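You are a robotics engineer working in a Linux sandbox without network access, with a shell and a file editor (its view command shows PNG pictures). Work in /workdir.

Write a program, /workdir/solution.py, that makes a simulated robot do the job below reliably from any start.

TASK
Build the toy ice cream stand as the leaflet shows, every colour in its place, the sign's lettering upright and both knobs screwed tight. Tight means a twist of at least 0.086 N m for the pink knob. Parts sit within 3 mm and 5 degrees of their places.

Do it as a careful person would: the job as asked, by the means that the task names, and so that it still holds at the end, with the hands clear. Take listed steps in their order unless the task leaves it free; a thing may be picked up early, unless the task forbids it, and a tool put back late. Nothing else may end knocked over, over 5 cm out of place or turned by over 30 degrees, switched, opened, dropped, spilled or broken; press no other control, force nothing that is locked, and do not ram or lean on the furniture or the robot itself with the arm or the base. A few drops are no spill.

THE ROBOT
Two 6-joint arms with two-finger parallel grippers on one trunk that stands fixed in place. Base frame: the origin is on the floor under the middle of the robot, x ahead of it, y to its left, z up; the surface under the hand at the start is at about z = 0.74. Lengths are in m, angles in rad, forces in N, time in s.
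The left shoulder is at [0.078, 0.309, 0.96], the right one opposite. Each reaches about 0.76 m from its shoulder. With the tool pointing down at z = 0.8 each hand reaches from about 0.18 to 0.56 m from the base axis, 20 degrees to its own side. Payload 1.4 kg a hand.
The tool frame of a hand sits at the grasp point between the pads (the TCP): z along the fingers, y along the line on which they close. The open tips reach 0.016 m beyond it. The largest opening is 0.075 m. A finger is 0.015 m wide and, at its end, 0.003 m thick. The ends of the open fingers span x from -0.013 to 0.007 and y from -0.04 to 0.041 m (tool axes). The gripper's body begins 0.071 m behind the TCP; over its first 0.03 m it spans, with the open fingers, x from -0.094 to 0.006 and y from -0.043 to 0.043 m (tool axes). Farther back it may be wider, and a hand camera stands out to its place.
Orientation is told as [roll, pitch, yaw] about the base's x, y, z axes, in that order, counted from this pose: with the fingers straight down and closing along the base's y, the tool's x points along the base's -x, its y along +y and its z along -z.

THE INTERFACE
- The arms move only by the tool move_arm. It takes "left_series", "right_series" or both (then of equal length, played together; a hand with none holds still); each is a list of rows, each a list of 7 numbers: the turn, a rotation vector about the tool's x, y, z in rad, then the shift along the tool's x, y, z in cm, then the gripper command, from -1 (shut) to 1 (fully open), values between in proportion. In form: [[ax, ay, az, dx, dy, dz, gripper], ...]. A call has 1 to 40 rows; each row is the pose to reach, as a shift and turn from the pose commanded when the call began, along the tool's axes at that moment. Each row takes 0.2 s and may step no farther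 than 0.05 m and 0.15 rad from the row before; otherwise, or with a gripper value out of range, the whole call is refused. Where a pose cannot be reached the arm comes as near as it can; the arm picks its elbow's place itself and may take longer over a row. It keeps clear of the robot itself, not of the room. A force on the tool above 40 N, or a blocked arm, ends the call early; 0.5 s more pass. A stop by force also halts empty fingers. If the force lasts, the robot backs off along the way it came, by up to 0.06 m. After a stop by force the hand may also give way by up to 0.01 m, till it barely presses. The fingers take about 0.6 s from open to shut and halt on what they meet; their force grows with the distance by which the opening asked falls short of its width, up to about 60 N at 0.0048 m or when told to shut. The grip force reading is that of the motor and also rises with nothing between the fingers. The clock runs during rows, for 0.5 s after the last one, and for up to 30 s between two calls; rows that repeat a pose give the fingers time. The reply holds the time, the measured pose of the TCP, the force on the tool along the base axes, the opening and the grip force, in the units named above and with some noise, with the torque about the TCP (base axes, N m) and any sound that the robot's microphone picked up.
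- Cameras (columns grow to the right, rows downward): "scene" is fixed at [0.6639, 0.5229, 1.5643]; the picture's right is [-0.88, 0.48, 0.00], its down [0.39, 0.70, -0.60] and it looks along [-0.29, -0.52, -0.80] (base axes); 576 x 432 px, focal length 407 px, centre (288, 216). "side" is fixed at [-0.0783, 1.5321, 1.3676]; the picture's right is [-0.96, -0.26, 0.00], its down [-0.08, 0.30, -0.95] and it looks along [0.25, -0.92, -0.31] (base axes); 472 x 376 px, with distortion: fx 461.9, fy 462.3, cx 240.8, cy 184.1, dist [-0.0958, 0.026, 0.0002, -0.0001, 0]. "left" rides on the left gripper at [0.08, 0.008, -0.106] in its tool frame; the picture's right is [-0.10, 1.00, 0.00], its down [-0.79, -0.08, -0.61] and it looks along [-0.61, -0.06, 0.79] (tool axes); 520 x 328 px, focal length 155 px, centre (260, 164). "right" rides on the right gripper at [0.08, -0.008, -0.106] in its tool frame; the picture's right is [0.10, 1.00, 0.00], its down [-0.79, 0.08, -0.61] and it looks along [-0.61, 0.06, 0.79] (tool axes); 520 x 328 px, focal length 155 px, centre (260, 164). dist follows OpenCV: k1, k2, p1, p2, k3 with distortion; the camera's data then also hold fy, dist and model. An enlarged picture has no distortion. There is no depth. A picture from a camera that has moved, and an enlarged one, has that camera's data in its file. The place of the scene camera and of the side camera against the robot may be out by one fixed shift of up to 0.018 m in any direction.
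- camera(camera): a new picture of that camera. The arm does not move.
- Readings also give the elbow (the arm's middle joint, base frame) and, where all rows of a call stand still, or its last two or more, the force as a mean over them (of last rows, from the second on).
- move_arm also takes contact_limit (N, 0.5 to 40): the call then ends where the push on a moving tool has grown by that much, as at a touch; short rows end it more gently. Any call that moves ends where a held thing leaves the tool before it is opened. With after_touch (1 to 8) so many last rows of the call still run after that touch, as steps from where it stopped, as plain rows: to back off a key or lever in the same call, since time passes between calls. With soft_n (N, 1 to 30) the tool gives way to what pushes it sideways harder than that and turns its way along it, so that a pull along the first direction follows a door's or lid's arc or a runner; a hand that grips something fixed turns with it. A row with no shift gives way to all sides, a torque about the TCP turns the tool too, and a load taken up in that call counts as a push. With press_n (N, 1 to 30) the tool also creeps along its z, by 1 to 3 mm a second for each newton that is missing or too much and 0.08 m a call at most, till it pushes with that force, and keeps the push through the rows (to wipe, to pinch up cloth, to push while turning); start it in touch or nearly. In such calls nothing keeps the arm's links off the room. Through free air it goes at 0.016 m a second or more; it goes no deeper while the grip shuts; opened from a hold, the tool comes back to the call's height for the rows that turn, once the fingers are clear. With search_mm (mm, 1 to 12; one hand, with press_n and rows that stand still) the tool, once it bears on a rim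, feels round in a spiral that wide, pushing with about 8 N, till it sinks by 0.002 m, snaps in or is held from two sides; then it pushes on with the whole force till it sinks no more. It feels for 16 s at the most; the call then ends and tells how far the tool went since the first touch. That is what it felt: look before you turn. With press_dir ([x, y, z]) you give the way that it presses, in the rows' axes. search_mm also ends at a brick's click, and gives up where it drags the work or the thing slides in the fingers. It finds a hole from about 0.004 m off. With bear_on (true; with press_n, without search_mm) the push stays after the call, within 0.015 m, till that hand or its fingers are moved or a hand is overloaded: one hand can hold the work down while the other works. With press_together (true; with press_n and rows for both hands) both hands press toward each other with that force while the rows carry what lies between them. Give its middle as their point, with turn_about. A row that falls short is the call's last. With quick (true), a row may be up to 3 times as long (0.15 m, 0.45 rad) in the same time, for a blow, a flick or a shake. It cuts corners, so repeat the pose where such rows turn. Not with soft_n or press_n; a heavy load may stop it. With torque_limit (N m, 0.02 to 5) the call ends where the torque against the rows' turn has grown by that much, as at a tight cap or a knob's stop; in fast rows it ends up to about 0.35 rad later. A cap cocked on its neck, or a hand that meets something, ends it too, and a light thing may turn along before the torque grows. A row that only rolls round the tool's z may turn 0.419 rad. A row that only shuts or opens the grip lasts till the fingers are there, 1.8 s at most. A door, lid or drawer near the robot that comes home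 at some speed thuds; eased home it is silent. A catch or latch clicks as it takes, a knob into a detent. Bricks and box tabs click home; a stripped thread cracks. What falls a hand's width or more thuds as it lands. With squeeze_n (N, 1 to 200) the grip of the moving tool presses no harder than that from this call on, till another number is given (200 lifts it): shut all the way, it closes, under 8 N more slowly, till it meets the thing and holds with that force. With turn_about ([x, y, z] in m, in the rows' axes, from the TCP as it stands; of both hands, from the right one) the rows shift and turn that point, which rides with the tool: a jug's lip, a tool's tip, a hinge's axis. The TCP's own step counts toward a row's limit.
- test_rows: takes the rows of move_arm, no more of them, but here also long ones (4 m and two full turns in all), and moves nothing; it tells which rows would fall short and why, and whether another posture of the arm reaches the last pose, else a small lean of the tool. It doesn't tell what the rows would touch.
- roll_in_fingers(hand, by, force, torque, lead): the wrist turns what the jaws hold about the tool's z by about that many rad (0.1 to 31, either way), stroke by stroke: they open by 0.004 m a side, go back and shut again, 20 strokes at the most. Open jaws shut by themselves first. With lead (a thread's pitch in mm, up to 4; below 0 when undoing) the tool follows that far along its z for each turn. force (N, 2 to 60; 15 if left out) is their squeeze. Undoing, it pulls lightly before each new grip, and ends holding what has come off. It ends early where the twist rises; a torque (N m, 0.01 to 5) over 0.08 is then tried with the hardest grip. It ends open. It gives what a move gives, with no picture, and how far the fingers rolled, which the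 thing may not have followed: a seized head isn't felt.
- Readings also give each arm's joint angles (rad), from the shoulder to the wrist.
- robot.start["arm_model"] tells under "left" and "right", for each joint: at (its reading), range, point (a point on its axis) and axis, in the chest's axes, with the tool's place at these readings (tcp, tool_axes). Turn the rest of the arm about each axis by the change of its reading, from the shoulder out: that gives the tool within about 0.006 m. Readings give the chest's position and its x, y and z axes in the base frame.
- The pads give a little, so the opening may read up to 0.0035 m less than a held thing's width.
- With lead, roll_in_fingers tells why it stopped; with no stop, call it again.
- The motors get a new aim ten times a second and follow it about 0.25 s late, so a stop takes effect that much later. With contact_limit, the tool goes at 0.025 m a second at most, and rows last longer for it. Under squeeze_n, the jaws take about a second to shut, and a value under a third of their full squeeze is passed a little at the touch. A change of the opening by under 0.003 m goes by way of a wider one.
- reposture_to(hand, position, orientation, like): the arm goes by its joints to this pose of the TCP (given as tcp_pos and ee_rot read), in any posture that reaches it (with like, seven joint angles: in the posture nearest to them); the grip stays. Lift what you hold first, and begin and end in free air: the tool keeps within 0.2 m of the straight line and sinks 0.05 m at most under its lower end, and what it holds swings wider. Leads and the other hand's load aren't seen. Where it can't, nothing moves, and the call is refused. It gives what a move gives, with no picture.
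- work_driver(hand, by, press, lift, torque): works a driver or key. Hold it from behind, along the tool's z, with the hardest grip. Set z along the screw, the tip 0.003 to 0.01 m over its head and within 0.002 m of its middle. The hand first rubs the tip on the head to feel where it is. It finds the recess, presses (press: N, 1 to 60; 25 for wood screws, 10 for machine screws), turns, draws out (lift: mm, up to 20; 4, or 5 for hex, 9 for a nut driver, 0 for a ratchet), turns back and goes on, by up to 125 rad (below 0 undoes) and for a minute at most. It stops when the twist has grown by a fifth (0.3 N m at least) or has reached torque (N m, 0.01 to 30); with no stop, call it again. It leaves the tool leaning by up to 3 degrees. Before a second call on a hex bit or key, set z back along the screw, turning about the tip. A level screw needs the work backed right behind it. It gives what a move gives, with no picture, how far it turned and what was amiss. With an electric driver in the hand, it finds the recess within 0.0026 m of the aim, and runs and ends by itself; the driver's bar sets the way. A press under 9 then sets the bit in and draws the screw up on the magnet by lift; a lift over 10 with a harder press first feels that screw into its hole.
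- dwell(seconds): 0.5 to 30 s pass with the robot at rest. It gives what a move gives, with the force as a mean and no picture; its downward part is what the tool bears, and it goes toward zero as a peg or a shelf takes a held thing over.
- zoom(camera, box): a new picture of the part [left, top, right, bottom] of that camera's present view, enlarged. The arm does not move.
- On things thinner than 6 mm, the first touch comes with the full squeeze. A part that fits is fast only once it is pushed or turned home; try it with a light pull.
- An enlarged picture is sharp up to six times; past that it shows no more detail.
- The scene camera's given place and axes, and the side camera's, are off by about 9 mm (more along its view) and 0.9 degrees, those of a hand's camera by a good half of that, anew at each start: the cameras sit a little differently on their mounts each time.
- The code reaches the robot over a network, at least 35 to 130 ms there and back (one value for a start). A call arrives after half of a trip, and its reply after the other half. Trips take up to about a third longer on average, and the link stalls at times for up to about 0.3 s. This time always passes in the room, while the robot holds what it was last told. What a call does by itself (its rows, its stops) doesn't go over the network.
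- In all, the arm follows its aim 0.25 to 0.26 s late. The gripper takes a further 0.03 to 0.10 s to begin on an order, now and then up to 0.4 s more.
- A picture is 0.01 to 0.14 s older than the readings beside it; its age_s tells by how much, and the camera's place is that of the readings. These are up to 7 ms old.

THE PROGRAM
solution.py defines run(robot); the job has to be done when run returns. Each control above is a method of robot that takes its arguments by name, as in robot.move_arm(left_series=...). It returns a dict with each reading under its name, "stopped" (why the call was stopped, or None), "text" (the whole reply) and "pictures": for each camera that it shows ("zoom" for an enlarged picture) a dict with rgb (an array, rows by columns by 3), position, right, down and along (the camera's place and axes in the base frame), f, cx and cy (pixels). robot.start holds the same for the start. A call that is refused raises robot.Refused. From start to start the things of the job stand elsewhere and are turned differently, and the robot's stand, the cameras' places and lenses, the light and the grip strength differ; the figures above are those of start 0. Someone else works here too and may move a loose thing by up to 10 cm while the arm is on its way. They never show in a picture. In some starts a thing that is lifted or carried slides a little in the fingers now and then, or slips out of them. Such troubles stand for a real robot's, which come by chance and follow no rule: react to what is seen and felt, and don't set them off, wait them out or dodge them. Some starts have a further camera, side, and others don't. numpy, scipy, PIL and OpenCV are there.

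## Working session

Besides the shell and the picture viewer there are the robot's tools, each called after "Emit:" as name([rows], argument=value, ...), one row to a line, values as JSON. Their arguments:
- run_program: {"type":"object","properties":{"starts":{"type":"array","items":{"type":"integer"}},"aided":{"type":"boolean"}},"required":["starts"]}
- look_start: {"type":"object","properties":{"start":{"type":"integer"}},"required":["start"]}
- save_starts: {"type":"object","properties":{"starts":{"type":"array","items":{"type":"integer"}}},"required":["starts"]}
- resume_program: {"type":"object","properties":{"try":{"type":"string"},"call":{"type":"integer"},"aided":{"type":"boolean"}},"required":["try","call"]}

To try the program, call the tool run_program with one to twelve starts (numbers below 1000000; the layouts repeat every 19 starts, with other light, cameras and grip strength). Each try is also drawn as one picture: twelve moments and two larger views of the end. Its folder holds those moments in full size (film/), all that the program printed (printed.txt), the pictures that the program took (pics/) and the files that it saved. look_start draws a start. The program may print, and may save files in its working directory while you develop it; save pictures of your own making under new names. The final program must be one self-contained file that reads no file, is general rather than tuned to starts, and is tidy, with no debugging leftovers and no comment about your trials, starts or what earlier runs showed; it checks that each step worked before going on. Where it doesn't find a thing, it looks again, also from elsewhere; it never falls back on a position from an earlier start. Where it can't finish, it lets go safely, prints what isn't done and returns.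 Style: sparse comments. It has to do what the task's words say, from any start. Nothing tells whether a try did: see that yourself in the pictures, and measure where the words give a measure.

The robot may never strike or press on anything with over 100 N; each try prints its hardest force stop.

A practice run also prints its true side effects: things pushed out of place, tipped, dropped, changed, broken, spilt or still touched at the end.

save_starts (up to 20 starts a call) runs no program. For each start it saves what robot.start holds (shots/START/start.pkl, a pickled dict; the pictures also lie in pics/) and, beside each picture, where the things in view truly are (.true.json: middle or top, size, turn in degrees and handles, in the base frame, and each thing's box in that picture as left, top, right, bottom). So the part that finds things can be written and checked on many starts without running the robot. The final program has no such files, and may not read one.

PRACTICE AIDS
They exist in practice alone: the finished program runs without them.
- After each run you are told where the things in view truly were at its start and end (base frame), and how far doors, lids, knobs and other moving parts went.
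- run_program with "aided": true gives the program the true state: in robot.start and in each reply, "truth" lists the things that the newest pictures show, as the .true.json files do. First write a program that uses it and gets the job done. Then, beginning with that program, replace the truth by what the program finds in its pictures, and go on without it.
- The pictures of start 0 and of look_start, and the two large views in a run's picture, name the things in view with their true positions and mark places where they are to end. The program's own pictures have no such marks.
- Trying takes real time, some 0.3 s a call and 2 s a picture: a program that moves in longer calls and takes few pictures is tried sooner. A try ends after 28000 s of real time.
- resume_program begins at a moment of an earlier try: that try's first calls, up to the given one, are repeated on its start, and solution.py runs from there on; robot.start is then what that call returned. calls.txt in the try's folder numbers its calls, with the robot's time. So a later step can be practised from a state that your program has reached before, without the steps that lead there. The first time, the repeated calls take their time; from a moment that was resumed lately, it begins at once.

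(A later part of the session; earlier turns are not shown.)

```bash
cd /workdir && cat src/h_work.py
```

```text
# ---------------------------------------------------------------- the work

SQUEEZE = 50
LEANS = (0, 0.15, -0.15, 0.27, -0.27)
PITCH, THREAD, TWIST = 0.0015, 0.009, 0.2


class Seat:
    """A place on or beside the counter: where a part goes, how deep it slides in, and the seats that bear it."""

    def __init__(self, kind, local, depth=0.0, bearers=()):
        self.kind, self.local, self.depth, self.bearers = kind, local, depth, bearers
        self.thing, self.done = None, False

    def pose(self, counter):
        """Right over what bears it, as that truly stands."""
        pose = counter.pose * self.local
        if not self.bearers:
            return pose
        tips = np.array([seat.thing.pose(seat.thing.shape.height * UP) for seat in self.bearers])
        turn = rz(heading(tips[1] - tips[0])) if len(tips) > 1 else pose.R
        return Pose([*tips.mean(0)[:2], pose.p[2]], turn)


def leaflet():
    """The seats in the order of the leaflet's steps. A knob's seat is where its thread begins."""
    def seat(kind, hole, z, depth, *bearers):
        return Seat(kind, Pose(np.r_[hole, z] / 1000), depth / 1000, bearers)

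    seats = [seat("cone", hole, 18, 18) for hole in ROUND_HOLES]
    for z, row in ((74, "pink yellow blue"), (108, "brown green purple"), (142, "swirl cherry toffee")):
        seats += [seat(kind, hole, z, 11, below) for kind, hole, below in zip(row.split(), ROUND_HOLES, seats[-3:])]
    posts = [seat("post", hole, 18, 18) for hole in SQUARE_HOLES]
    sign = seat("sign", np.mean(SQUARE_HOLES, 0), 178, 52, *posts)
    return seats + posts + [sign] + [seat("knob", hole, 227, 3, post) for hole, post in zip(SQUARE_HOLES, posts)]


def leaning(angle):
    """A turn of the sign about its long axis."""
    return ORIGIN.twisted(np.array([0, 0, 0, angle, 0, 0]), 0.026 * UP)


def longest_run(free):
    """The length and the last index of the longest run round a ring."""
    best, length = (0, 0), 0
    for k in range(2 * len(free)):
        length = (length + 1) * free[k % len(free)]
        best = max(best, (length, k))
    return best


class Pick:
    """A way to take a thing. The hand may come in leaning; the thing then turns to it as the fingers shut."""

    def __init__(self, arm, thing, grasps, merit, lean):
        k = np.unravel_index(merit.argmax(), merit.shape)
        self.arm, self.thing, self.grasps, self.lean = arm, thing, grasps, lean
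        self.merit, self.grasp, self.width = merit[k], grasps.poses[k], grasps.width[k[1]]

    @property
    def tool(self):
        return self.thing.pose * self.lean * self.grasp


class Builder(Scene):
    def __init__(self, robot):
        super().__init__(robot)
        self.seats, self.tried, self.foreseen, self.pushes, self.refusal = leaflet(), [], set(), 0, robot.Refused
        self.sign_seat = next(seat for seat in self.seats if seat.kind == "sign")
        self.chores = [self.spread_arms, self.find_counter, self.calibrate_fixed, self.find_trunk, self.survey,
                       self.calibrate_arms]

    def loose(self):
        fixed = [seat.thing for seat in self.seats]
        return [thing for thing in self.things if thing not in fixed and thing.kind in PARTS]

    def forget(self, thing):
        super().forget(thing)
        for seat in self.seats:
            if seat.thing is thing:
                seat.thing, seat.done = None, False

    def near(self, point, radius):
        return [thing for thing in self.things if thing.kind in [*PARTS, "counter"]
                and norm(thing.pose(thing.shape.skin) - point, axis=1).min() < radius]

    # ------------------------------------------------------------ choosing

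    @contextmanager
    def imagining(self, gone=(), up_to=None):
        """Plans as if some things were gone, and as if the stand were built up to a seat."""
        real, ahead = self.things, [seat for seat in self.seats[:self.seats.index(up_to) if up_to else 0] if not seat.thing]
        for seat in ahead:
            seat.thing = Thing(seat.kind, seat.pose(self.counter))
        self.things = [thing for thing in real if thing not in gone] + [seat.thing for seat in ahead]
        yield
        self.things = real
        for seat in ahead:
            seat.thing = None

    def rate_pick(self, arm, grasps, thing, pose, lean=ORIGIN):
        """The merit of each grasp on the thing at a pose; less for those like one that has failed."""
        solids = self.solids(thing) + Thing(thing.kind, pose).solids()
        merit = grasps.rate(arm, solids, pose * lean, grasps.slack, 0.016 * (thing.kind == "post"))
        tools = pose * lean * grasps.poses
        for failed in self.tried:
            if failed.arm is arm:
                apart = norm(tools.R - failed.tool.R, axis=(2, 3)) / 0.5 + norm(tools.p - failed.tool.p, axis=2) / 0.05
                merit -= 1.5 * np.exp(-apart ** 2)
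        return merit

    def rate_place(self, arm, grasps, thing, seat):
        return grasps.rate(arm, self.solids(thing), seat.pose(self.counter), 0.012, seat.depth).max(0) - grasps.cost

    def openings(self, grasps, thing):
        """Each arm and lean with which there is a grasp on a thing, and the merits of the grasps."""
        found = []
        for arm, angle in product(self.arms, LEANS if thing.kind == "sign" else (0,)):
            merit = self.rate_pick(arm, grasps, thing, thing.pose, leaning(angle)) - 4 * abs(angle)
            if np.isfinite(merit).any():
                found.append((arm, thing, merit, leaning(angle)))
        return found

    def ease(self, grasps, thing, gone, up_to=None):
        """The merit of the best grasp on a thing in an imagined scene."""
        with self.imagining(gone, up_to):
            return max((merit.max() for _, _, merit, _ in self.openings(grasps, thing)), default=-np.inf)

    def best_pick(self, grasps, openings, seat):
        picks = [Pick(arm, thing, grasps, merit + self.rate_place(arm, grasps, thing, seat), lean)
                 for arm, thing, merit, lean in openings]
        return max((pick for pick in picks if pick.merit > -np.inf), key=lambda pick: pick.merit, default=None)

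    def spots(self, thing, near, lean=0.0):
        """Free places on the table where a thing may stand or lie, the nearest to a point first."""
        yaws = np.arange(12 if lean else 6 if thing.kind == "sign" else 1) * np.pi / 6
        tipped = mat([0, lean, 0])
        z = TABLE - (thing.shape.vertices @ tipped[2]).min()
        poses = stack([Pose([x, y, z], rz(yaw) @ tipped) for x in np.arange(0.25, 0.56, 0.03)
                       for y in np.arange(-0.36, 0.37, 0.03) for yaw in yaws])
        skins, room = poses(thing.shape.skin), np.full(len(poses.p), 0.06)
        least_room(skins, 0.0, self.solids(thing), repeat(room))
        overhang = (skins[..., :2] @ self.borders[:, :2].T + self.borders[:, 2]).max((1, 2))
        free = (room > 0.022) & (skins[..., 0].min(1) > 0.21) & (overhang < 0.02)
        order = np.argsort((norm(poses.p - near, axis=1) - 3 * room)[free])
        chosen = []
        for pose in poses[free][order]:
            if not any(norm(pose.minus(other) * [1, 1, 1, 0, 0, 0.1]) < 0.05 for other in chosen):
                chosen.append(pose)
                yield Seat(thing.kind, self.counter.pose.inv() * pose)

    def relays(self, grasps, thing, openings, seat, lean=0.0):
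        """Ways to set a thing on the table from where another grasp brings it to its seat."""
        onward = [(arm, self.rate_place(arm, grasps, thing, seat)) for arm in self.arms]
        for spot in islice(self.spots(thing, (thing.pose.p + seat.pose(self.counter).p) / 2, lean), 60 * bool(openings)):
            merit = max((self.rate_pick(arm, grasps, thing, spot.pose(self.counter)) + m).max() for arm, m in onward)
            pick = merit > -np.inf and self.best_pick(grasps, openings, spot)
            if pick:
                yield min(merit, pick.merit), pick, spot

    def clearings(self, grasps, thing):
        """Ways to set aside a loose thing that bars every grasp on this one."""
        barring = [other for other in self.near(thing.centre, 0.2) if other in self.loose() and other is not thing]
        if self.ease(grasps, thing, barring) == -np.inf:
            return
        for other in list(barring):
            if self.ease(grasps, thing, set(barring) - {other}) > -np.inf:
                barring.remove(other)
        self.foreseen -= set(barring)
        for other in barring:
            grips = Grasps(other.kind)
            openings = self.openings(grips, other)
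            for spot in islice(self.spots(other, self.counter.pose.p * [0.8, 0, 1] + other.pose.p * [0, 1, 0]), 40):
                away = norm(spot.pose(self.counter).p - thing.pose.p) > 0.22
                pick = away and self.best_pick(grips, openings, spot)
                if pick:
                    yield pick.merit, pick, spot

    def detours(self, grasps, openings, seat):
        """The searches for roundabout ways to a seat: to stand a thing elsewhere, to lay it otherwise, to make room."""
        for thing in openings:
            yield self.relays(grasps, thing, openings[thing], seat)
        for thing in openings:
            if thing.fallen:
                yield self.relays(grasps, thing, openings[thing], seat, min(thing.pose.lean, 1.65))
            if not any(openings.values()):
                yield self.clearings(grasps, thing)

    def rescue(self):
        """The pick and the spot that save a loose thing from being shut in by the growing stand, if there is need."""
        gone = []
        for seat in self.undone():
            things = [thing for thing in self.loose() if thing.kind == seat.kind]
            gone += things
            for thing in things:
                if thing not in self.foreseen:
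                    grasps, ways = Grasps(thing.kind), []
                    later = self.ease(grasps, thing, gone, seat)
                    say("later", thing.kind, "%.1f" % later)  #dbg
                    if later < 1.2 and later < self.ease(grasps, thing, gone) - 0.5:
                        openings = self.openings(grasps, thing)
                        say("shut in", thing.kind, thing.pose.p, later, len(openings))  #dbg
                        if not openings:
                            continue
                        with self.imagining(up_to=seat):
                            ways = list(islice(self.relays(grasps, thing, openings, seat), 5))
                    self.foreseen.add(thing)
                    if ways:
                        return max(ways, key=lambda way: way[0])[1:]
        return None

    def cramped(self, thing):
        """Whether this is the sign, close to the trunk, and has not yet been pushed too often."""
        nearest = thing.pose(thing.shape.vertices)[:, 0].min()
        return thing.kind == "sign" and thing.pose.lean < 0.1 and nearest < 0.2 and self.pushes < 5

    def choose(self, seat):
        """The best pick toward filling a seat, and where to set that thing."""
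        things = [thing for thing in self.loose() if thing.kind == seat.kind]
        grasps = Grasps(seat.kind, any(thing.fallen for thing in things))
        if not things:
            raise Trouble(f"the {seat.kind} was not found")
        for grasps.closer in (0.0, 0.004):
            openings = {thing: self.openings(grasps, thing) for thing in things}
            pick = self.best_pick(grasps, sum(openings.values(), []), seat)
            if self.cramped(things[0]) and not (pick and pick.merit > 2) and self.ease_out(things[0]):
                return self.choose(seat)
            if any(openings.values()):
                break
        ways = [(pick.merit + 0.7, pick, seat)] if pick else []
        for detour in self.detours(grasps, openings, seat):
            if not any(merit > 1.5 for merit, _, _ in ways):
                ways += islice(detour, 5)
        if not ways:
            raise Trouble(f"no way to bring the {seat.kind}")
        return max(ways, key=lambda way: way[0])[1:]

    # ------------------------------------------------------------ taking and putting

    def approach(self, arm, thing, grasp, out):
        """Brings the tool from a direction to a pose on a thing, which it measures twice on the way."""
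        self.make_way(arm)
        self.travel(arm, (thing.pose * grasp).shifted(0.05 * out))
        for gap in (0.022, 0.0):
            spot = arm.pose.p - 0.03 * out
            around = self.near(spot - 0.02 * out, 0.08)
            for other in set(around) & set(self.loose()):
                other.unsettle(0.003, 0.02)
            if self.look(arm, cube(spot, 0.04), around, fixed_too=gap > 0).get(thing, 0) < 0.4:
                self.forget(thing)
                raise Trouble(f"the {thing.kind} is not where it was")
            arm.learn(lasting=False)
            check(thing)  #dbg
            goal = (thing.pose * grasp).shifted(gap * out)
            arm.advance(goal.shifted(0.016 * out), goal)
            if norm(arm.pose.p - goal.p) > 0.008 + gap / 3:
                raise Trouble(f"the fingers did not get to the {thing.kind}")

    def hooks(self, sign, inward, outward):
        """Ways to set the shut fingertips behind the back corner at one end of the sign, and to push from there."""
        R = np.array([swing(-UP, unit(a * inward - b * outward - UP)) @ rz(roll) @ DOWNWARD
                      for a in np.arange(3, 11) / 10 for b in np.arange(9) / 10 for roll in np.arange(48) * np.pi / 24])
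        facing = unit(np.cross(UP, R[..., 0]))
        facing *= np.sign(facing @ inward)[:, None]
        R, facing = (values[abs(facing @ outward - 0.68) < 0.16] for values in (R, facing))
        corner = sign.pose.p - 0.135 * inward - 0.011 * outward + 0.011 * UP
        tools = Pose(corner - 0.011 * facing - R @ [-0.0025, 0, 0.015], R)
        out, touch, push = -R[..., 2], 0.008 * facing, 0.012 * inward + 0.034 * outward
        for arm in self.arms:
            whole, rest = Space(arm, self.solids(), 0), Space(arm, self.solids(sign), 0)
            merit = np.minimum(whole.merit(tools, [0 * UP, 0.025 * out, 0.05 * out]), rest.merit(tools, [touch, touch + push]))
            merit[whole.room(tools.shifted(0.6 * touch)) < 0.002] = -np.inf
            k = (merit + 0.2 * self.chance.random(len(merit))).argmax()
            yield merit[k] - 100 * corner[0], arm, tools[k], touch[k], push

    def ease_out(self, sign):
        """Swings an end of the sign away from the trunk. Returns whether there was a way to."""
        lengthwise, outward = (sign.pose.R * np.sign(sign.pose.R[0])).T[:2]
        hooks = [hook for inward in (lengthwise, -lengthwise) for hook in self.hooks(sign, inward, outward)]
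        say("hooks", [(h[1].side, round(h[0], 2)) for h in hooks])  #dbg
        merit, arm, tool, touch, push = max(hooks, key=lambda hook: hook[0])
        if merit == -np.inf:
            return False
        self.pushes += 1
        say("ease out", arm.side, merit, sign.pose.p, sign.pose.yaw, touch)  #dbg
< truncated lines 288-307 >
... pick.width)  #dbg
        if abs(arm.width - pick.width + 0.001) > 0.006:
            raise Trouble(f"the fingers missed the {thing.kind}")
        local.p[1] -= local(pick.grasp(PAD))[1]
        arm.held, thing.local, thing.parent = thing, local, arm.hand
        self.lift(arm, UP if thing.kind == "post" else out)

    def lift(self, arm, out):
        """Raises the held thing, on a slant if the trunk hangs close over it."""
        if arm.held.pose(arm.held.shape.vertices)[:, 0].min() < 0.19 and arm.held.kind != "post":
            space = Space(arm, self.obstacles(arm), arm.width, arm.held, 0.0)
            out = max(unit(out + np.outer([0, 0.4, 1, 2.5], [1, 0, 0])),
                      key=lambda way: space.room(stack([arm.pose.shifted(way * d) for d in (0.012, 0.024, 0.035)])).sum())
            say("  slant", out)  #dbg
        arm.nudge(0.035 * out)

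    def hover_look(self, arm, seat, slid, wide=False):
        """Measures the held thing, which may have slid by so many millimetres, against its seat."""
        thing, pose = arm.held, seat.pose(self.counter)
        things = [thing] + [other for other in self.near(pose.p, 0.13) if other not in self.loose()]
        local, supports = thing.local, [bearer.thing for bearer in seat.bearers] or [self.counter]
        for slid in (slid, 5, 12):
            thing.local, thing.cov = local, spread(*[0.001 * slid] * 3, *[0.015 * slid] * 3)
            for other in set(things) - {thing, self.counter}:
                other.loosen(0.0004, 0.0003, 0.003, 0.005)
            points = np.vstack([thing.pose(thing.shape.skin), cube(pose.p + seat.depth * UP, 0.025 + 0.002 * slid)])
            found = self.look(arm, points, things, wide=wide)
            if found[thing] > 0.45:
                if seat.depth and min(found.get(support, 1) for support in supports) < 0.25:
                    arm.set_reading(arm.read)
                    raise Trouble(f"the place of the {thing.kind} is not where it was")
                arm.learn(lasting=found.get(self.counter, 0) > 0.6)
                check(thing)  #dbg
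                return
            arm.set_reading(arm.read)
        thing.local = local
        raise Trouble(f"the {thing.kind} does not show in the fingers")

    def rate_turns(self, arm, seat):
        """The ways round in which the held thing fits a seat, and their merits."""
        yaws = Grasps(seat.kind).yaws
        turns = Pose(np.zeros((len(yaws), 3)), rz(yaws))
        tools = seat.pose(self.counter) * turns * arm.held.local.inv()
        space = Space(arm, self.obstacles(arm), arm.width + 0.012)
        return turns, space.merit(tools, [0 * UP, seat.depth * UP, (seat.depth + 0.02) * UP], -0.002, 0.01)

    def press_home(self, arm, seat, over):
        """Whether the held thing has entered its seat and goes down. The sign may bind, and sinks when let go."""
        def height():
            return arm.held.pose.p[2] - seat.pose(self.counter).p[2]

        if height() > max(seat.depth - 0.006, 0.003):
            return False
        for stage in np.arange(seat.depth - 0.026, 0.005, -0.013):
            arm.advance(over(stage), step=0.004)
            say("  stage", arm.pose.minus(over(0)) * 1000, arm.force)  #dbg
        if seat.depth:
            arm.nudge(-(min(height(), 0.014) + 0.004) * UP, step=0.005)
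        return height() < 0.0035 or seat.kind == "sign"

    def place(self, arm, seat):
        """Sets the held thing into a seat, and still holds it."""
        thing, depth, turn = arm.held, seat.depth, None

        def over(height):
            return seat.pose(self.counter).raised(height) * turns[turn] * thing.local.inv()

        for attempt in range(9):
            turns, merit = self.rate_turns(arm, seat)
            if merit.max() == -np.inf:
                raise Trouble(f"no way to set the {thing.kind} as it is held")
            if turn is None or merit[turn] == -np.inf or norm(over(depth + 0.024).minus(arm.pose)[3:]) > 0.08:
                turn = merit.argmax()
                self.travel(arm, over(depth + 0.024))
                self.hover_look(arm, seat, 3, wide=True)
                continue
            aside = 0.0013 * (attempt > 2) * rz(2.5 * attempt)[0]
            arm.advance(over(depth + 0.018).shifted(aside), over(depth + 0.008).shifted(aside))
            self.hover_look(arm, seat, 1)
            say("  aim", thing.pose.minus(seat.pose(self.counter) * turns[turn]) * 1000)  #dbg
            if norm(over(depth + 0.008).minus(arm.pose) * [1, 1, 0.5, 0.1, 0.1, 0.1]) > 0.007:
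                continue
            arm.advance(over(depth + 0.005).shifted(aside), over(max(depth - 0.013, -0.005)).shifted(aside), step=0.004)
            say("  down", thing.pose.minus(seat.pose(self.counter) * turns[turn]) * 1000, arm.force)  #dbg
            check(thing)  #dbg
            if self.on_thread(arm, seat) if seat.kind == "knob" and depth else self.press_home(arm, seat, over):
                say("  home", thing.pose.minus(seat.pose(self.counter) * turns[turn]) * 1000, arm.force)  #dbg
                return
            arm.nudge(0.037 * UP)
        raise Trouble(f"the {thing.kind} does not go in")

    def release(self, arm, seat):
        """Lets go, draws back, and checks that the thing sits in its seat."""
        thing, pose, arm.held = arm.held, seat.pose(self.counter), None
        left = thing.pose
        turn = pose.R @ rz(np.round((pose.inv() * left).yaw / (np.pi / 2)) * np.pi / 2)
        seated = Pose(pose.p if seat.depth else [*left.p[:2], pose.p[2]], turn)
        thing.put(seated, None, self.counter)
        arm.open_to(arm.width + 0.013)
        arm.nudge(0.045 * way_out(thing.kind, arm.pose), step=0.015)
        around = [other for other in self.near(pose.p, 0.1) if other not in self.loose()]
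        for guess, doubt in ((seated, 1), (left, 2), (seated, 4)):
            thing.put(guess, None, self.counter)
            thing.loosen(0.001 * doubt, 0.002 * doubt, 0.01 * doubt, 0.02 * doubt)
            points = np.vstack([thing.pose(thing.shape.skin), cube(pose.p, 0.03)])
            found = self.look(arm, points, [thing] + around)[thing]
            arm.set_reading(arm.read)
            say("  confirm", thing.pose.minus(pose) * 1000)  #dbg
            check(thing)  #dbg
            if found > 0.4:
                break
        else:
            self.forget(thing)
            raise Trouble(f"the {thing.kind} did not stay where it was set")
        if seat.depth and (norm(thing.pose.p - pose.p) > 0.003 or thing.pose.lean > 0.07):
            raise Trouble(f"the {thing.kind} does not sit right")
        seat.thing = thing

    def fill(self, seat):
        pick, target = self.rescue() or self.choose(seat)
        say("choose", pick.thing.kind, pick.arm.side, "%.1f" % pick.merit, "tilt %.0f" % np.degrees(np.pi - pick.grasp.lean), "grip", pick.grasp(PAD) * 1000, "lean %.2f" % pick.lean.lean, "RELAY" * (target is not seat), target.pose(self.counter).p)  #dbg
        self.tried.append(pick)
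        self.take(pick)
        self.place(pick.arm, target)
        self.release(pick.arm, target)
        self.tried.pop()
        seat.done = target is seat and seat.kind != "knob"

    # ------------------------------------------------------------ the knobs

    def knob_gap(self, arm, knob):
        """How far a knob is from the sign's top. The posts have play, so the sign may have gone along."""
        sign = self.sign_seat.thing
        rest = sign.local
        sign.loosen(0.0015, 0.002, 0.015, 0.008)
        knob.loosen(0.002, 0.002, 0.02, 0.02)
        found = self.look(arm, cube(knob.pose.p, 0.035), [knob, sign])
        gap = sign.pose.inv()(knob.pose.p)[2] - sign.shape.height
        sign.local, sign.cov = rest, None
        arm.set_reading(arm.read)
        say("  gap %.1f" % (1000 * gap))  #dbg
        if found[knob] < 0.3:
            raise Trouble("the knob does not show")
        return gap

    def on_thread(self, arm, seat):
        """Whether the held knob has taken its thread. If so, a light pull lifts the post along."""
        if self.knob_gap(arm, arm.held) < THREAD + 0.0015:
            return True
        arm.nudge(0.015 * UP, step=0.004)
        taken = self.knob_gap(arm, arm.held) < THREAD + 0.003
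        arm.nudge(-0.015 * UP, step=0.004)
        return taken

    def choose_stroke(self, seat):
        """The arm, the grasp and the range of yaws that give the longest stroke round a knob."""
        grasps, axis, strokes = Grasps("knob"), Pose(seat.pose(self.counter).p), []
        tools, step = axis * grasps.poses, grasps.yaws[1]
        for arm in self.arms:
            space = Space(arm, self.solids(seat.thing), 0.047)
            everywhere = np.full(tools.p.shape[:2], True)
            merit = space.merit(tools[everywhere], [(-THREAD - 0.001) * UP, 0.006 * UP], 0.001).reshape(everywhere.shape)
            for sort, free in enumerate(np.isfinite(merit).T):
                length, last = longest_run(free)
                span, middle = min(length - 2, 20) * step, (last - (length - 1) / 2) * step
                strokes.append((span - 0.4 * grasps.cost[sort] + 0.01 * length, span, arm, grasps.poses[0, sort], middle))
        _, span, arm, grasp, middle = max(strokes, key=lambda stroke: stroke[0])
        if span < 0.3:
            raise Trouble("no way to turn the knob")
        say("stroke", arm.side, "tilt %.0f" % np.degrees(np.pi - grasp.lean), grasp(PAD) * 1000, "span %.0f" % np.degrees(span))  #dbg
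        return arm, grasp, middle + span / 2, middle - span / 2

    def tighten(self, seat):
        """Turns a knob clockwise, stroke by stroke, till it is down and the twist has stopped two strokes."""
        knob, (arm, grasp, first, last) = seat.thing, self.choose_stroke(seat)
        home, middle = seat.pose(self.counter).p - THREAD * UP, (first + last) / 2
        gap, stops = knob.pose.p[2] - home[2], 0

        def at(yaw, height):
            return Pose(home + height * UP, rz(yaw)) * grasp

        def yaw_now():
            return middle + wrap((arm.pose * grasp.inv()).yaw - middle)

        def arc(yaw, height, step=0.135):
            return [at(a, height) for a in np.linspace(yaw_now(), yaw, int(abs(yaw - yaw_now()) / step) + 2)[1:]]

        def measure():
            knob.put(Pose(home + gap * UP), None, self.counter)
            return np.clip(self.knob_gap(arm, knob), 0, THREAD + 0.003)

        self.make_way(arm)
        arm.opening = 0.047
        self.travel(arm, at(middle, gap + 0.025))
        self.look(arm, cube(knob.centre, 0.04), [thing for thing in self.near(home, 0.05)], wide=True)
        arm.learn(lasting=False)
        arm.move(at(middle, gap + 0.001), step=0.01)
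        for count in range(int(THREAD / PITCH * 2 * np.pi / (first - last) * 1.5) + 6):
            if count % 5 == 0 or stops:
                gap = measure()
            if stops and gap > 0.002:
                stops = 0
            arm.arrive(*arc(first, gap + 0.001), turn=0.145)
            arm.open_to(0, squeeze_n=SQUEEZE)
            if abs(arm.width - 0.029) > 0.004:
                raise Trouble("the fingers missed the knob")
            way = arc(last, gap - 0.003 * (gap > THREAD - 0.001), 0.135 if gap > 0.0012 else 0.07)
            stopped = arm.move(*way, turn=0.145, rest=1, torque_limit=TWIST)
            turned = first - yaw_now()
            say("  turned %.2f" % turned, stopped, "gap %.1f" % (1000 * gap), "w %.4f" % arm.width, (arm.pose * grasp.inv()).minus(Pose(home + gap * UP, rz(yaw_now()))) * 1000, arm.torque)  #dbg
            gap, stops = max(gap - PITCH * turned / (2 * np.pi), 0), stops + 1 if stopped else 0
            arm.open_to(0.047)
            if stops > 1 and turned < 0.4:
                break
        else:
            raise Trouble("the knob does not get tight")
        arm.arrive(*arc(middle, 0.001), at(middle, 0.03), turn=0.145)
        if measure() > 0.002:
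            raise Trouble("the knob is stuck above the sign")
        seat.done = True

    # ------------------------------------------------------------ the whole job

    def set_down(self, arm):
        """Stands the held thing on a free place of the table."""
        for spot in self.spots(arm.held, np.array([0.33, arm.chain.base[1] / 3, TABLE])):
            if self.rate_turns(arm, spot)[1].max() > 1:
                self.place(arm, spot)
                return self.release(arm, spot)
        raise Trouble(f"no place to set the {arm.held.kind} down")

    def clear_hands(self):
        for arm in sorted(self.arms, key=lambda arm: -norm(arm.pose.p - arm.parking.p)):
            if arm.held:
                arm.open_to(0)
                if arm.width < 0.005:
                    self.things.remove(arm.held)
                    arm.held = None
            if arm.held:
                self.set_down(arm)
            elif arm.opening == 0:
                arm.open_to(arm.width + 0.013)
            self.park(arm)

    def let_go(self):
        """The last resort: lowers what a hand still holds till it rests on something, and leaves it there."""
        for arm in self.arms:
            if arm.held:
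                with suppress(Trouble):
                    bottom = arm.held.pose(arm.held.shape.vertices)[:, 2].min()
                    arm.follow([arm.command.raised(TABLE - bottom)], 0.01, contact_limit=8)
                arm.held = None
                with suppress(Trouble):
                    arm.open_to(arm.width + 0.013)
                    arm.nudge(0.06 * UP)
                    self.park(arm)

    def undone(self):
        return [seat for seat in self.seats if not seat.done]

    def tidy_up(self):
        self.clear_hands()
        self.review()

    def next_step(self):
        seat = self.undone()[0]
        if seat.thing:
            self.tighten(seat)
        else:
            self.fill(seat)

    def build(self):
        """Prepares, then fills seat after seat. After a trouble, and at the end, all is checked anew."""
        troubles = []
        while self.chores or self.undone():
            try:
                if self.chores:
                    self.chores[0]()
                    self.chores.pop(0)
                else:
                    self.next_step()
                    self.chores = [] if self.undone() else [self.tidy_up]
                if not self.chores: robot_debug.mark(self)  #dbg
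            except (Trouble, self.refusal) as trouble:
                print("Trouble:", trouble)
                say("TROUBLE", trouble)  #dbg
                troubles.append(str(trouble))
                if len(troubles) > 24 or troubles.count(troubles[-1]) > 7:
                    break
                self.chores = self.chores or [self.tidy_up]
        with suppress(Trouble, self.refusal):
            self.clear_hands()
        self.let_go()
        undone = ", ".join(seat.kind for seat in self.undone())
        print(f"Not done: {undone}." if undone else "The stand is built and both knobs are tight.")
```

```bash
cd /workdir && sed -n 284,312p src/h_work.py; cat src/d_arm.py; cat src/x_dev.py exp.py
```

```text
        if merit == -np.inf:
            return False
        self.pushes += 1
        say("ease out", arm.side, merit, sign.pose.p, sign.pose.yaw, touch)  #dbg
        self.park(arm)
        arm.open_to(0.001)
        self.approach(arm, sign, sign.pose.inv() * tool, -tool.R[:, 2])
        start = arm.pose
        arm.advance(start.shifted(touch), start.shifted(touch + push), step=0.004)
        arm.nudge(-touch)
        arm.nudge(-0.055 * tool.R[:, 2])
        self.park(arm)
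        self.things.remove(sign)
        self.review()
        return True

    def take(self, pick):
        arm, thing = pick.arm, pick.thing
        arm.opening, out = min(pick.width + pick.grasps.slack, 0.075), way_out(thing.kind, pick.tool)
        self.approach(arm, thing, pick.lean * pick.grasp, out)
        local = arm.pose.inv() * thing.pose * pick.lean
        say("  at grasp", arm.pose.minus(pick.tool) * 1000)  #dbg
        arm.open_to(0, squeeze_n=SQUEEZE)
        say("  width", arm.width, pick.width)  #dbg
        if abs(arm.width - pick.width + 0.001) > 0.006:
            raise Trouble(f"the fingers missed the {thing.kind}")
        local.p[1] -= local(pick.grasp(PAD))[1]
        arm.held, thing.local, thing.parent = thing, local, arm.hand
        self.lift(arm, UP if thing.kind == "post" else out)


# ---------------------------------------------------------------- arms

class Chain:
    """Nominal kinematics of one arm."""
    OFFSET, UPPER, FORE, LINK, HAND = 0.02, 0.264, (-0.06, 0.245), 0.074, np.array([0.044, 0.0, 0.1662])
    JOINTS = [0, 1, 3, 4, 5, 6]

    def __init__(self, model, chest):
        self.range = np.array(model["range"])[self.JOINTS]
        self.range[3, 1] -= 0.035
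        self.base = np.array([*model["point"][0][:2], 0.0]) + chest
        self.sign = np.sign(model["axis"][0][2])

    def solve(self, p, R):
        """Joint angles, the margin to the limits, and the places of elbow, forearm end and wrist."""
        wrist = p - R @ self.HAND
        w = wrist - self.base
        azimuth = heading(w)
        out = np.stack([np.cos(azimuth), np.sin(azimuth), 0 * azimuth], -1)
        x, z = R[..., 0], R[..., 2]
        pitch = np.arctan2((z * out).sum(-1), z[..., 2]) % (2 * np.pi)
        q5 = np.arccos(np.clip(self.sign * (z * np.cross(UP, out)).sum(-1), -1, 1))
        sin, cos = np.sin(pitch)[..., None], np.cos(pitch)[..., None]
        e = out * cos - UP * sin
        q6 = self.sign * np.arctan2((np.cross(e, x) * z).sum(-1), (e * x).sum(-1))
        end = wrist - self.LINK * (out * sin + UP * cos)
        r, h = ((end - self.base) * out).sum(-1) - self.OFFSET, end[..., 2] - self.base[2]
        fore = np.hypot(*self.FORE)
        bend = np.arccos(np.clip((r * r + h * h - self.UPPER ** 2 - fore ** 2) / (2 * self.UPPER * fore), -1, 1))
        q2 = np.arctan2(r, h) - np.arctan2(fore * np.sin(bend), self.UPPER + fore * np.cos(bend))
        q3 = bend - np.arctan2(*self.FORE)
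        q = np.stack([self.sign * azimuth, q2, q3, pitch - q2 - q3, q5, q6], -1)
        margin = np.minimum(q - self.range[:, 0], self.range[:, 1] - q).min(-1)
        margin = np.minimum(margin, np.minimum(q3 - 0.5, 1.2 - abs(q5 - np.pi / 2)))
        elbow = self.base + out * (self.OFFSET + self.UPPER * np.sin(q2))[..., None] \
            + UP * self.UPPER * np.cos(q2)[..., None]
        return q, margin, (elbow, end, wrist)

    def links(self, pose):
        """Each joint's point, its link's axes and its own axis."""
        q, _, (elbow, end, wrist) = self.solve(pose.p, pose.R)
        turn, pitches = rz(self.sign * q[..., 0]), np.cumsum(q[..., 1:4], -1).T
        R = [np.eye(3), turn] + [turn @ mat(np.multiply.outer(a, [0, 1, 0])) for a in pitches]
        R.append(R[4] @ mat(np.multiply.outer(q[..., 4], [self.sign, 0, 0])))
        points = [self.base, self.base + turn[..., 0] * self.OFFSET, elbow, end, wrist, wrist]
        axes = [UP * self.sign] + [turn[..., 1]] * 3 + [R[4][..., 0] * self.sign, pose.R[..., 2] * self.sign]
        return q, list(zip(points, R, axes))


class Bend:
    """Bayesian linear model of how far the hand truly lies from its readings."""
    WAVES, NOISE = 40, np.array([0.0004] * 3 + [0.0013] * 3)

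    def __init__(self, chain):
        self.chain = chain
        rng = np.random.default_rng(0)
        self.wave, self.phase = rng.normal(size=(self.WAVES, 6)), rng.uniform(0, 2 * np.pi, self.WAVES)
        n = 6 * 7 + 10 + 6 * self.WAVES
        self.mean, self.cov = np.zeros(n), np.eye(n)

    def effect(self, pose, play, weights):
        """The shift and turn of the hand for each column of weights: every link and joint is a little off."""
        q, links = self.chain.links(pose)
        parts = iter(np.split(weights, np.cumsum([3, 3, 1, 1, 3] + [3, 3, 1] * 5 + [3, 3])))
        shift = turn = 0
        for i, (point, R, axis) in enumerate(links):
            spin, slip, angle = R @ next(parts) * 0.007, R @ next(parts) * 0.0015, next(parts) * 0.023
            if i == 0:
                angle, slip = angle + next(parts) * play * 0.002, slip + next(parts) * 0.015
            spin = spin + axis[..., None] * angle
            shift, turn = shift + slip + np.cross(spin, (pose.p - point)[..., None], axis=-2), turn + spin
        shift, turn = shift + pose.R @ next(parts) * 0.006, turn + pose.R @ next(parts) * 0.008
        waves = np.cos(q @ self.wave.T + self.phase) * np.sqrt(2 / self.WAVES)
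        rest = np.tensordot(waves, next(parts).reshape(6, self.WAVES, -1), (-1, 1))
        return np.concatenate([shift, turn], -2) + rest * np.repeat([0.0006, 0.004], 3)[:, None]

    def features(self, pose, play):
        return self.effect(pose, play, np.eye(len(self.mean)))

    def error(self, pose, play):
        return self.effect(pose, play, self.mean[:, None])[..., 0]

    def spread(self, pose, play):
        A = self.features(pose, play)
        return A @ self.cov @ A.T + np.diag(self.NOISE ** 2)

    def learn(self, pose, play, pull, information):
        """Takes in a sighting, given as its information and its pull away from the prediction."""
        A = self.features(pose, play)
        gain = self.cov @ A.T @ np.linalg.inv(np.eye(6) + information @ self.spread(pose, play))
        self.mean = self.mean + gain @ pull
        self.cov = self.cov - gain @ information @ A @ self.cov


# the finger's cross-sections along the tool: z, least and most x, thickness
FINGER = [(16, -9, 4, 3), (-14, -38, 6, 8), (-50, -75, 6, 23), (-70, -94, 6, 28)]


def finger(side, low, high):
    return Piece("dark", np.array([[x, side * y, z] for z, back, front, thick in (low, high)
                                   for x in (back, front) for y in (0, thick)]) / 1000, rough=0.0003)


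FINGERS = {side: [finger(side, *pair) for pair in zip(FINGER, FINGER[1:])] for side in (-1, 1)}
HAND = [block("dark", 50, 45, -105, -71, -44, rough=0.002), block("dark", 34, 34, -200, -105, -44, rough=0.001),
        block("dark", 30, 30, -196, -136, -90, rough=0.001)]
LENS = [Piece("dark", np.array([[x, y, z] for x, z in ((89, -98), (104, -117), (85, -132), (70, -113))
                                for y in (-19, 19)]) / 1000, rough=0.001),
        block("dark", 40, 8, -150, -118, 30, rough=0.001)]
LIMBS = [block("dark", 40, 40, -35, 1000 * length + 35, rough=0.002) for length in (0.074, 0.252, 0.264)]
SHAPES["tip-1"], SHAPES["tip1"] = Shape(FINGERS[-1][:1]), Shape(FINGERS[1][:1])


def zoom_box(frame, picture, points, most):
    """The part of a camera's picture that holds these points."""
    q = frame.pose.inv()(points)
    u = picture["f"] * q[:, :2] / np.maximum(q[:, 2:], 0.01) + [picture["cx"], picture["cy"]]
    size = np.array(picture["rgb"].shape[1::-1], float)
    low, high = np.clip(u.min(0), 0, size), np.clip(u.max(0), 0, size)
    span = size * np.clip(((high - low) / size).max(), 1 / most, 1)
    low = np.clip((low + high - span) / 2, 0, size - span)
    return [int(round(v)) for v in (*low, *(low + span))]


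def cube(centre, radius):
    return centre + radius * np.array([[x, y, z] for x in (-1, 1) for y in (-1, 1) for z in (-1, 1)])


class Camera:
    def __init__(self, robot, name, frame=None):
        self.robot, self.name, self.first = robot, name, robot.start["pictures"][name]
        self.frame = frame or Frame(camera_pose(self.first), spread(0.012, 0.012, 0.02, 0.014, 0.014, 0.014))

    def take(self, points, most=6.0):
        box = zoom_box(self.frame, self.first, points, most)
        return self.robot.zoom(camera=self.name, box=box)["pictures"]["zoom"]


class Arm:
    """One arm, moved by where its fingers truly are."""

    def __init__(self, robot, side):
        self.robot, self.side = robot, side
        start = robot.start
        self.chain = Chain(start["arm_model"][side], np.array(start["chest position"]))
        self.bend = Bend(self.chain)
        self.play, self.azimuth, self.fingers, self.residue = 0.0, None, Pose(np.zeros(3)), np.zeros(6)
        self.hand, self.held = Frame(None), None
        self.opening = start[side + "_width"]
        self.note(start)
        self.command = self.parking = self.read
        self.mount = self.read.inv() * camera_pose(start["pictures"][side])
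        self.camera = Camera(robot, side, Frame(self.mount, None, self.hand))

    def note(self, reply):
        side = self.side
        self.width = reply[side + "_width"]
        self.force, self.torque = np.array(reply[side + "_force"]), np.array(reply[side + "_torque"])  #dbg
        self.set_reading(Pose(reply[side + "_tcp_pos"],
                              Rotation.from_euler("xyz", reply[side + "_ee_rot"]).as_matrix() @ DOWNWARD))

    def set_reading(self, read):
        azimuth = self.chain.solve(read.p, read.R)[0][0]
        if self.azimuth is not None:
            self.play = np.clip(self.play + (azimuth - self.azimuth) / 0.002, -1, 1)
        self.read, self.azimuth, pose = read, azimuth, self.true(read)
        axes = np.kron(np.eye(2), pose.R)
        self.hand.put(pose, axes.T @ self.bend.spread(read, self.play) @ axes)

    def error(self, read):
        return self.bend.error(read, self.play) + self.residue

    def true(self, read):
        return read.twisted(self.error(read)) * self.fingers

    @property
    def pose(self):
        return self.hand.local

    def reading_for(self, pose):
        goal = read = pose * self.fingers.inv()
        for _ in range(3):
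            read = goal.twisted(-self.error(read))
        return read

    def learn(self, lasting=True):
        """Takes in what a fit has found out about the hand, for good or for this place only."""
        axes = np.kron(np.eye(2), self.pose.R)
        after, before = np.linalg.inv(axes @ self.hand.cov @ axes.T), self.bend.spread(self.read, self.play)
        error = (self.pose * self.fingers.inv()).minus(self.read)
        if lasting:
            pull = after @ (error - self.error(self.read)) + (after - np.linalg.inv(before)) @ self.residue
            self.bend.learn(self.read, self.play, pull, after - np.linalg.inv(before))
        self.residue = error - self.bend.error(self.read, self.play)

    def solids(self, own_view=False, pose=None):
        pose = pose or self.pose
        found = [(piece, pose * Pose([0, side * self.width / 2, 0]), self) for side in (-1, 1) for piece in FINGERS[side]]
        found += [(piece, pose, self) for piece in HAND + ([] if own_view else LENS)]
        elbow, end, wrist = self.chain.solve(pose.p, pose.R)[2]
        joints = [wrist, end, elbow, self.chain.base]
        return found + [(limb, Pose(a, swing(UP, unit(b - a))), self) for limb, a, b in zip(LIMBS, joints, joints[1:])]

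    def send(self, reads, **options):
        """Plays poses, given as readings, as the rows of one call."""
        grip = float(np.clip(2 * self.opening / 0.075 - 1, -1, 1))
        steps = [self.command.inv() * r for r in reads]
        rows = [[*map(float, vec(s.R)), *map(float, 100 * s.p), grip] for s in steps]
        reply = self.robot.move_arm(**{self.side + "_series": rows}, **options)
        self.note(reply)
        short = "out of reach" in reply["text"]
        self.command = self.read if short or reply["stopped"] else reads[-1]
        if reply["stopped"] and "torque_limit" in options and "torque" in reply["stopped"]:
            return True
        if short or reply["stopped"]:
            raise Trouble(reply["stopped"] or f"the {self.side} arm fell short")
        return False

    def follow(self, reads, step=0.035, turn=0.12, rest=0, **options):
        """Returns whether the twist asked for has ended the move."""
        rows = between([self.command, *reads], step, turn)[1:] + [reads[-1]] * rest
        return any(self.send(rows[k:k + 40], **options) for k in range(0, len(rows), 40))

    def move(self, *poses, **options):
        return self.follow([self.reading_for(p) for p in poses], **options)

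    def advance(self, *poses, step=0.008):
        """Moves by what is missing to these poses, so that the lag of the soft joints cancels."""
        lag = self.command.minus(self.read)
        self.follow([self.reading_for(p).twisted(lag) for p in poses], step)

    def nudge(self, shift, step=0.012):
        self.follow([self.command.shifted(shift)], step)

    def arrive(self, *poses, **options):
        """Moves through free air, and finds the commanded pose again if a stop has left it uncertain."""
        self.move(*poses, rest=1, **options)
        if norm(self.read.minus(self.command) * [1, 1, 0.5, 0.15, 0.15, 0.15]) > 0.007:
            say("resync", self.read.minus(self.command) * 1000)  #dbg
            self.command = self.read
            self.move(poses[-1], rest=1)

    def open_to(self, width, **options):
        self.opening = min(width, 0.075)
        self.send([self.command] * 3, **options)


import pickle, time, sys, traceback, os
D = np.radians
KIND={'toy ice cream counter':'counter','toy cone':'cone','toy cream swirl':'swirl','toy cherry':'cherry','toy toffee stick':'toffee','green post':'post','ice cream sign':'sign',**{c+' toy scoop':c for c in 'pink yellow blue brown green purple'.split()}}
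class Spy:
    """Logs every call."""
    def __init__(s, robot):
        global robot_debug
        robot_debug = s
        s.r = robot; s.start = robot.start; s.Refused = robot.Refused; s.log = []; s.truth = {}; s.n = 0; s.t = 0; s.views = []; s.scene = None; s.nd = 0; s.spent = {}
        s.take(robot.start); s.f = open('dbg.txt', 'w'); s.t0 = time.time()
    def take(s, r):
        if r.get('truth'): s.last = r['truth']; s.truth_n = s.n
    def __getattr__(s, name):
        if name.startswith('__') or name == 'last': raise AttributeError(name)
        def f(**k):
            t0 = time.time(); r = getattr(s.r, name)(**k); s.n += 1; s.spent[name] = s.spent.get(name, 0) + time.time() - t0
            s.t = r.get('time_s', s.t); s.take(r)
            s.log.append((name, k, {a: b for a, b in r.items() if a != 'pictures'}))
            extra = [l for l in r['text'].split('\n') if not l.startswith(('left_', 'right_', 'chest', 'time_s', 'taken')) and 'joints allow' not in l and 'of its own' not in l and 'as much as was asked' not in l]
            if extra: say('   >>', name, ' | '.join(extra)[:400])
            return r
        return f
    def keep(s, name, pic, scene):
        s.scene = scene; P = camera_pose(pic); cam = [c for c in scene.fixed + [a.camera for a in scene.arms] if c.name == name][0]
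        s.views.append(dict(cam=name, n=s.n, rgb=cv2.imencode('.jpg', pic['rgb'], [1, 97])[1], p=P.p, R=P.R, f=pic['f'], c=np.array([pic['cx'], pic['cy']]) - .5, truth=getattr(s, 'last', None),
            est=(cam.frame.pose.p, cam.frame.pose.R), arms={a.side: (a.pose.p, a.pose.R, a.width) for a in scene.arms}, things=[(t.kind, t.pose.p, t.pose.R) for t in scene.things]))
    def draw(s, views, things, scene):
        ims = []
        for v in views:
            im = np.uint8(v.rgb).copy()
            for t in things:
                for p in Outline(v, t, scene.solids(), gap=8).pixels: cv2.circle(im, tuple(np.int32(p * 16)), 13, (0, 255, 0), -1, 16, 4)
            ims.append(cv2.resize(im, (int(im.shape[1] * 328 / im.shape[0]), 328), interpolation=cv2.INTER_AREA))
        cv2.imwrite('L%04d.jpg' % s.n, np.hstack(ims)[:, :, ::-1])
    def mark(s, b):
        s.nd += 1; stash(b, 'm%02d' % s.nd); s.save()
    def save(s):
        pickle.dump((s.log, s.views), open('log.pkl', 'wb'))
def say(*a):
    s = robot_debug
    np.set_printoptions(precision=3 if a and a[0] in ('travel',) else 1 if any(isinstance(x, np.ndarray) and abs(x).max() > 1.2 for x in a) else 4, suppress=True, linewidth=300, legacy='1.25')
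    print(f'[{s.n} {s.t:.0f}]', *a, file=s.f, flush=True)
def true_things():
    out = []
    for t in getattr(robot_debug, 'last', []):
        if t['name'] in KIND:
            th = Thing(KIND[t['name']], Pose([*t['centre'][:2], t['centre'][2] - SHAPES[KIND[t['name']]].centre[2]], rz(D(t['yaw'])))); th.tilt = t['tilt']; out.append(th)
    return out
def gauge():
    C = [t for t in true_things() if t.kind == 'counter']
    if C: robot_debug.C = C[0]
    return robot_debug.scene.counter.pose * robot_debug.C.pose.inv()
def check(thing):
    if not true_things(): return
    G = gauge(); T = [t for t in true_things() if t.kind == thing.kind]
    if T:
        t = min(T, key=lambda t: norm(G(t.centre) - thing.centre))
        say('    truth-est', thing.kind, (G(t.centre) - thing.centre) * 1000, 'tilt', t.tilt, 'est %.1f' % np.degrees(thing.pose.lean), 'dyaw %.1f' % np.degrees(wrap((G * t.pose).yaw - thing.pose.yaw, np.pi / 2)) if thing.shape.turns else '', 'age', robot_debug.n - robot_debug.truth_n)
def stash(b, name):
    robot = robot_debug; cams = b.fixed + [a.camera for a in b.arms]
    class P(pickle.Pickler):
        def persistent_id(s, o):
            if o is robot: return 'robot'
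            if isinstance(o, type) and o.__name__ in globals() and globals()[o.__name__] is o and o.__module__ == Pose.__module__: return 'cls ' + o.__name__
            if o is robot.Refused: return 'refused'
            if isinstance(o, Shape): return 'shape ' + [k for k, v in SHAPES.items() if v is o][0]
    P(open(name + '.pkl', 'wb'), 2).dump(b); say('STASH', name, 'call', robot.n)
def unstash(path):
    class U(pickle.Unpickler):
        def persistent_load(s, i): return robot_debug if i == 'robot' else robot_debug.Refused if i == 'refused' else globals()[i[4:]] if i[0] == 'c' else SHAPES[i[6:]]
    b = U(open(path, 'rb')).load(); robot_debug.scene = b; return b
def guarded(go):
    def run(robot):
        robot = Spy(robot)
        try: go(robot)
        except Exception: say(traceback.format_exc()); print(traceback.format_exc()[-300:])
        finally: robot.save(); say('real %.0f s' % (time.time() - robot.t0), 'cpu %.0f' % time.process_time(), {k: round(v) for k, v in robot.spent.items()})
    return run
@guarded
def run(robot):
    Builder(robot).build()
```

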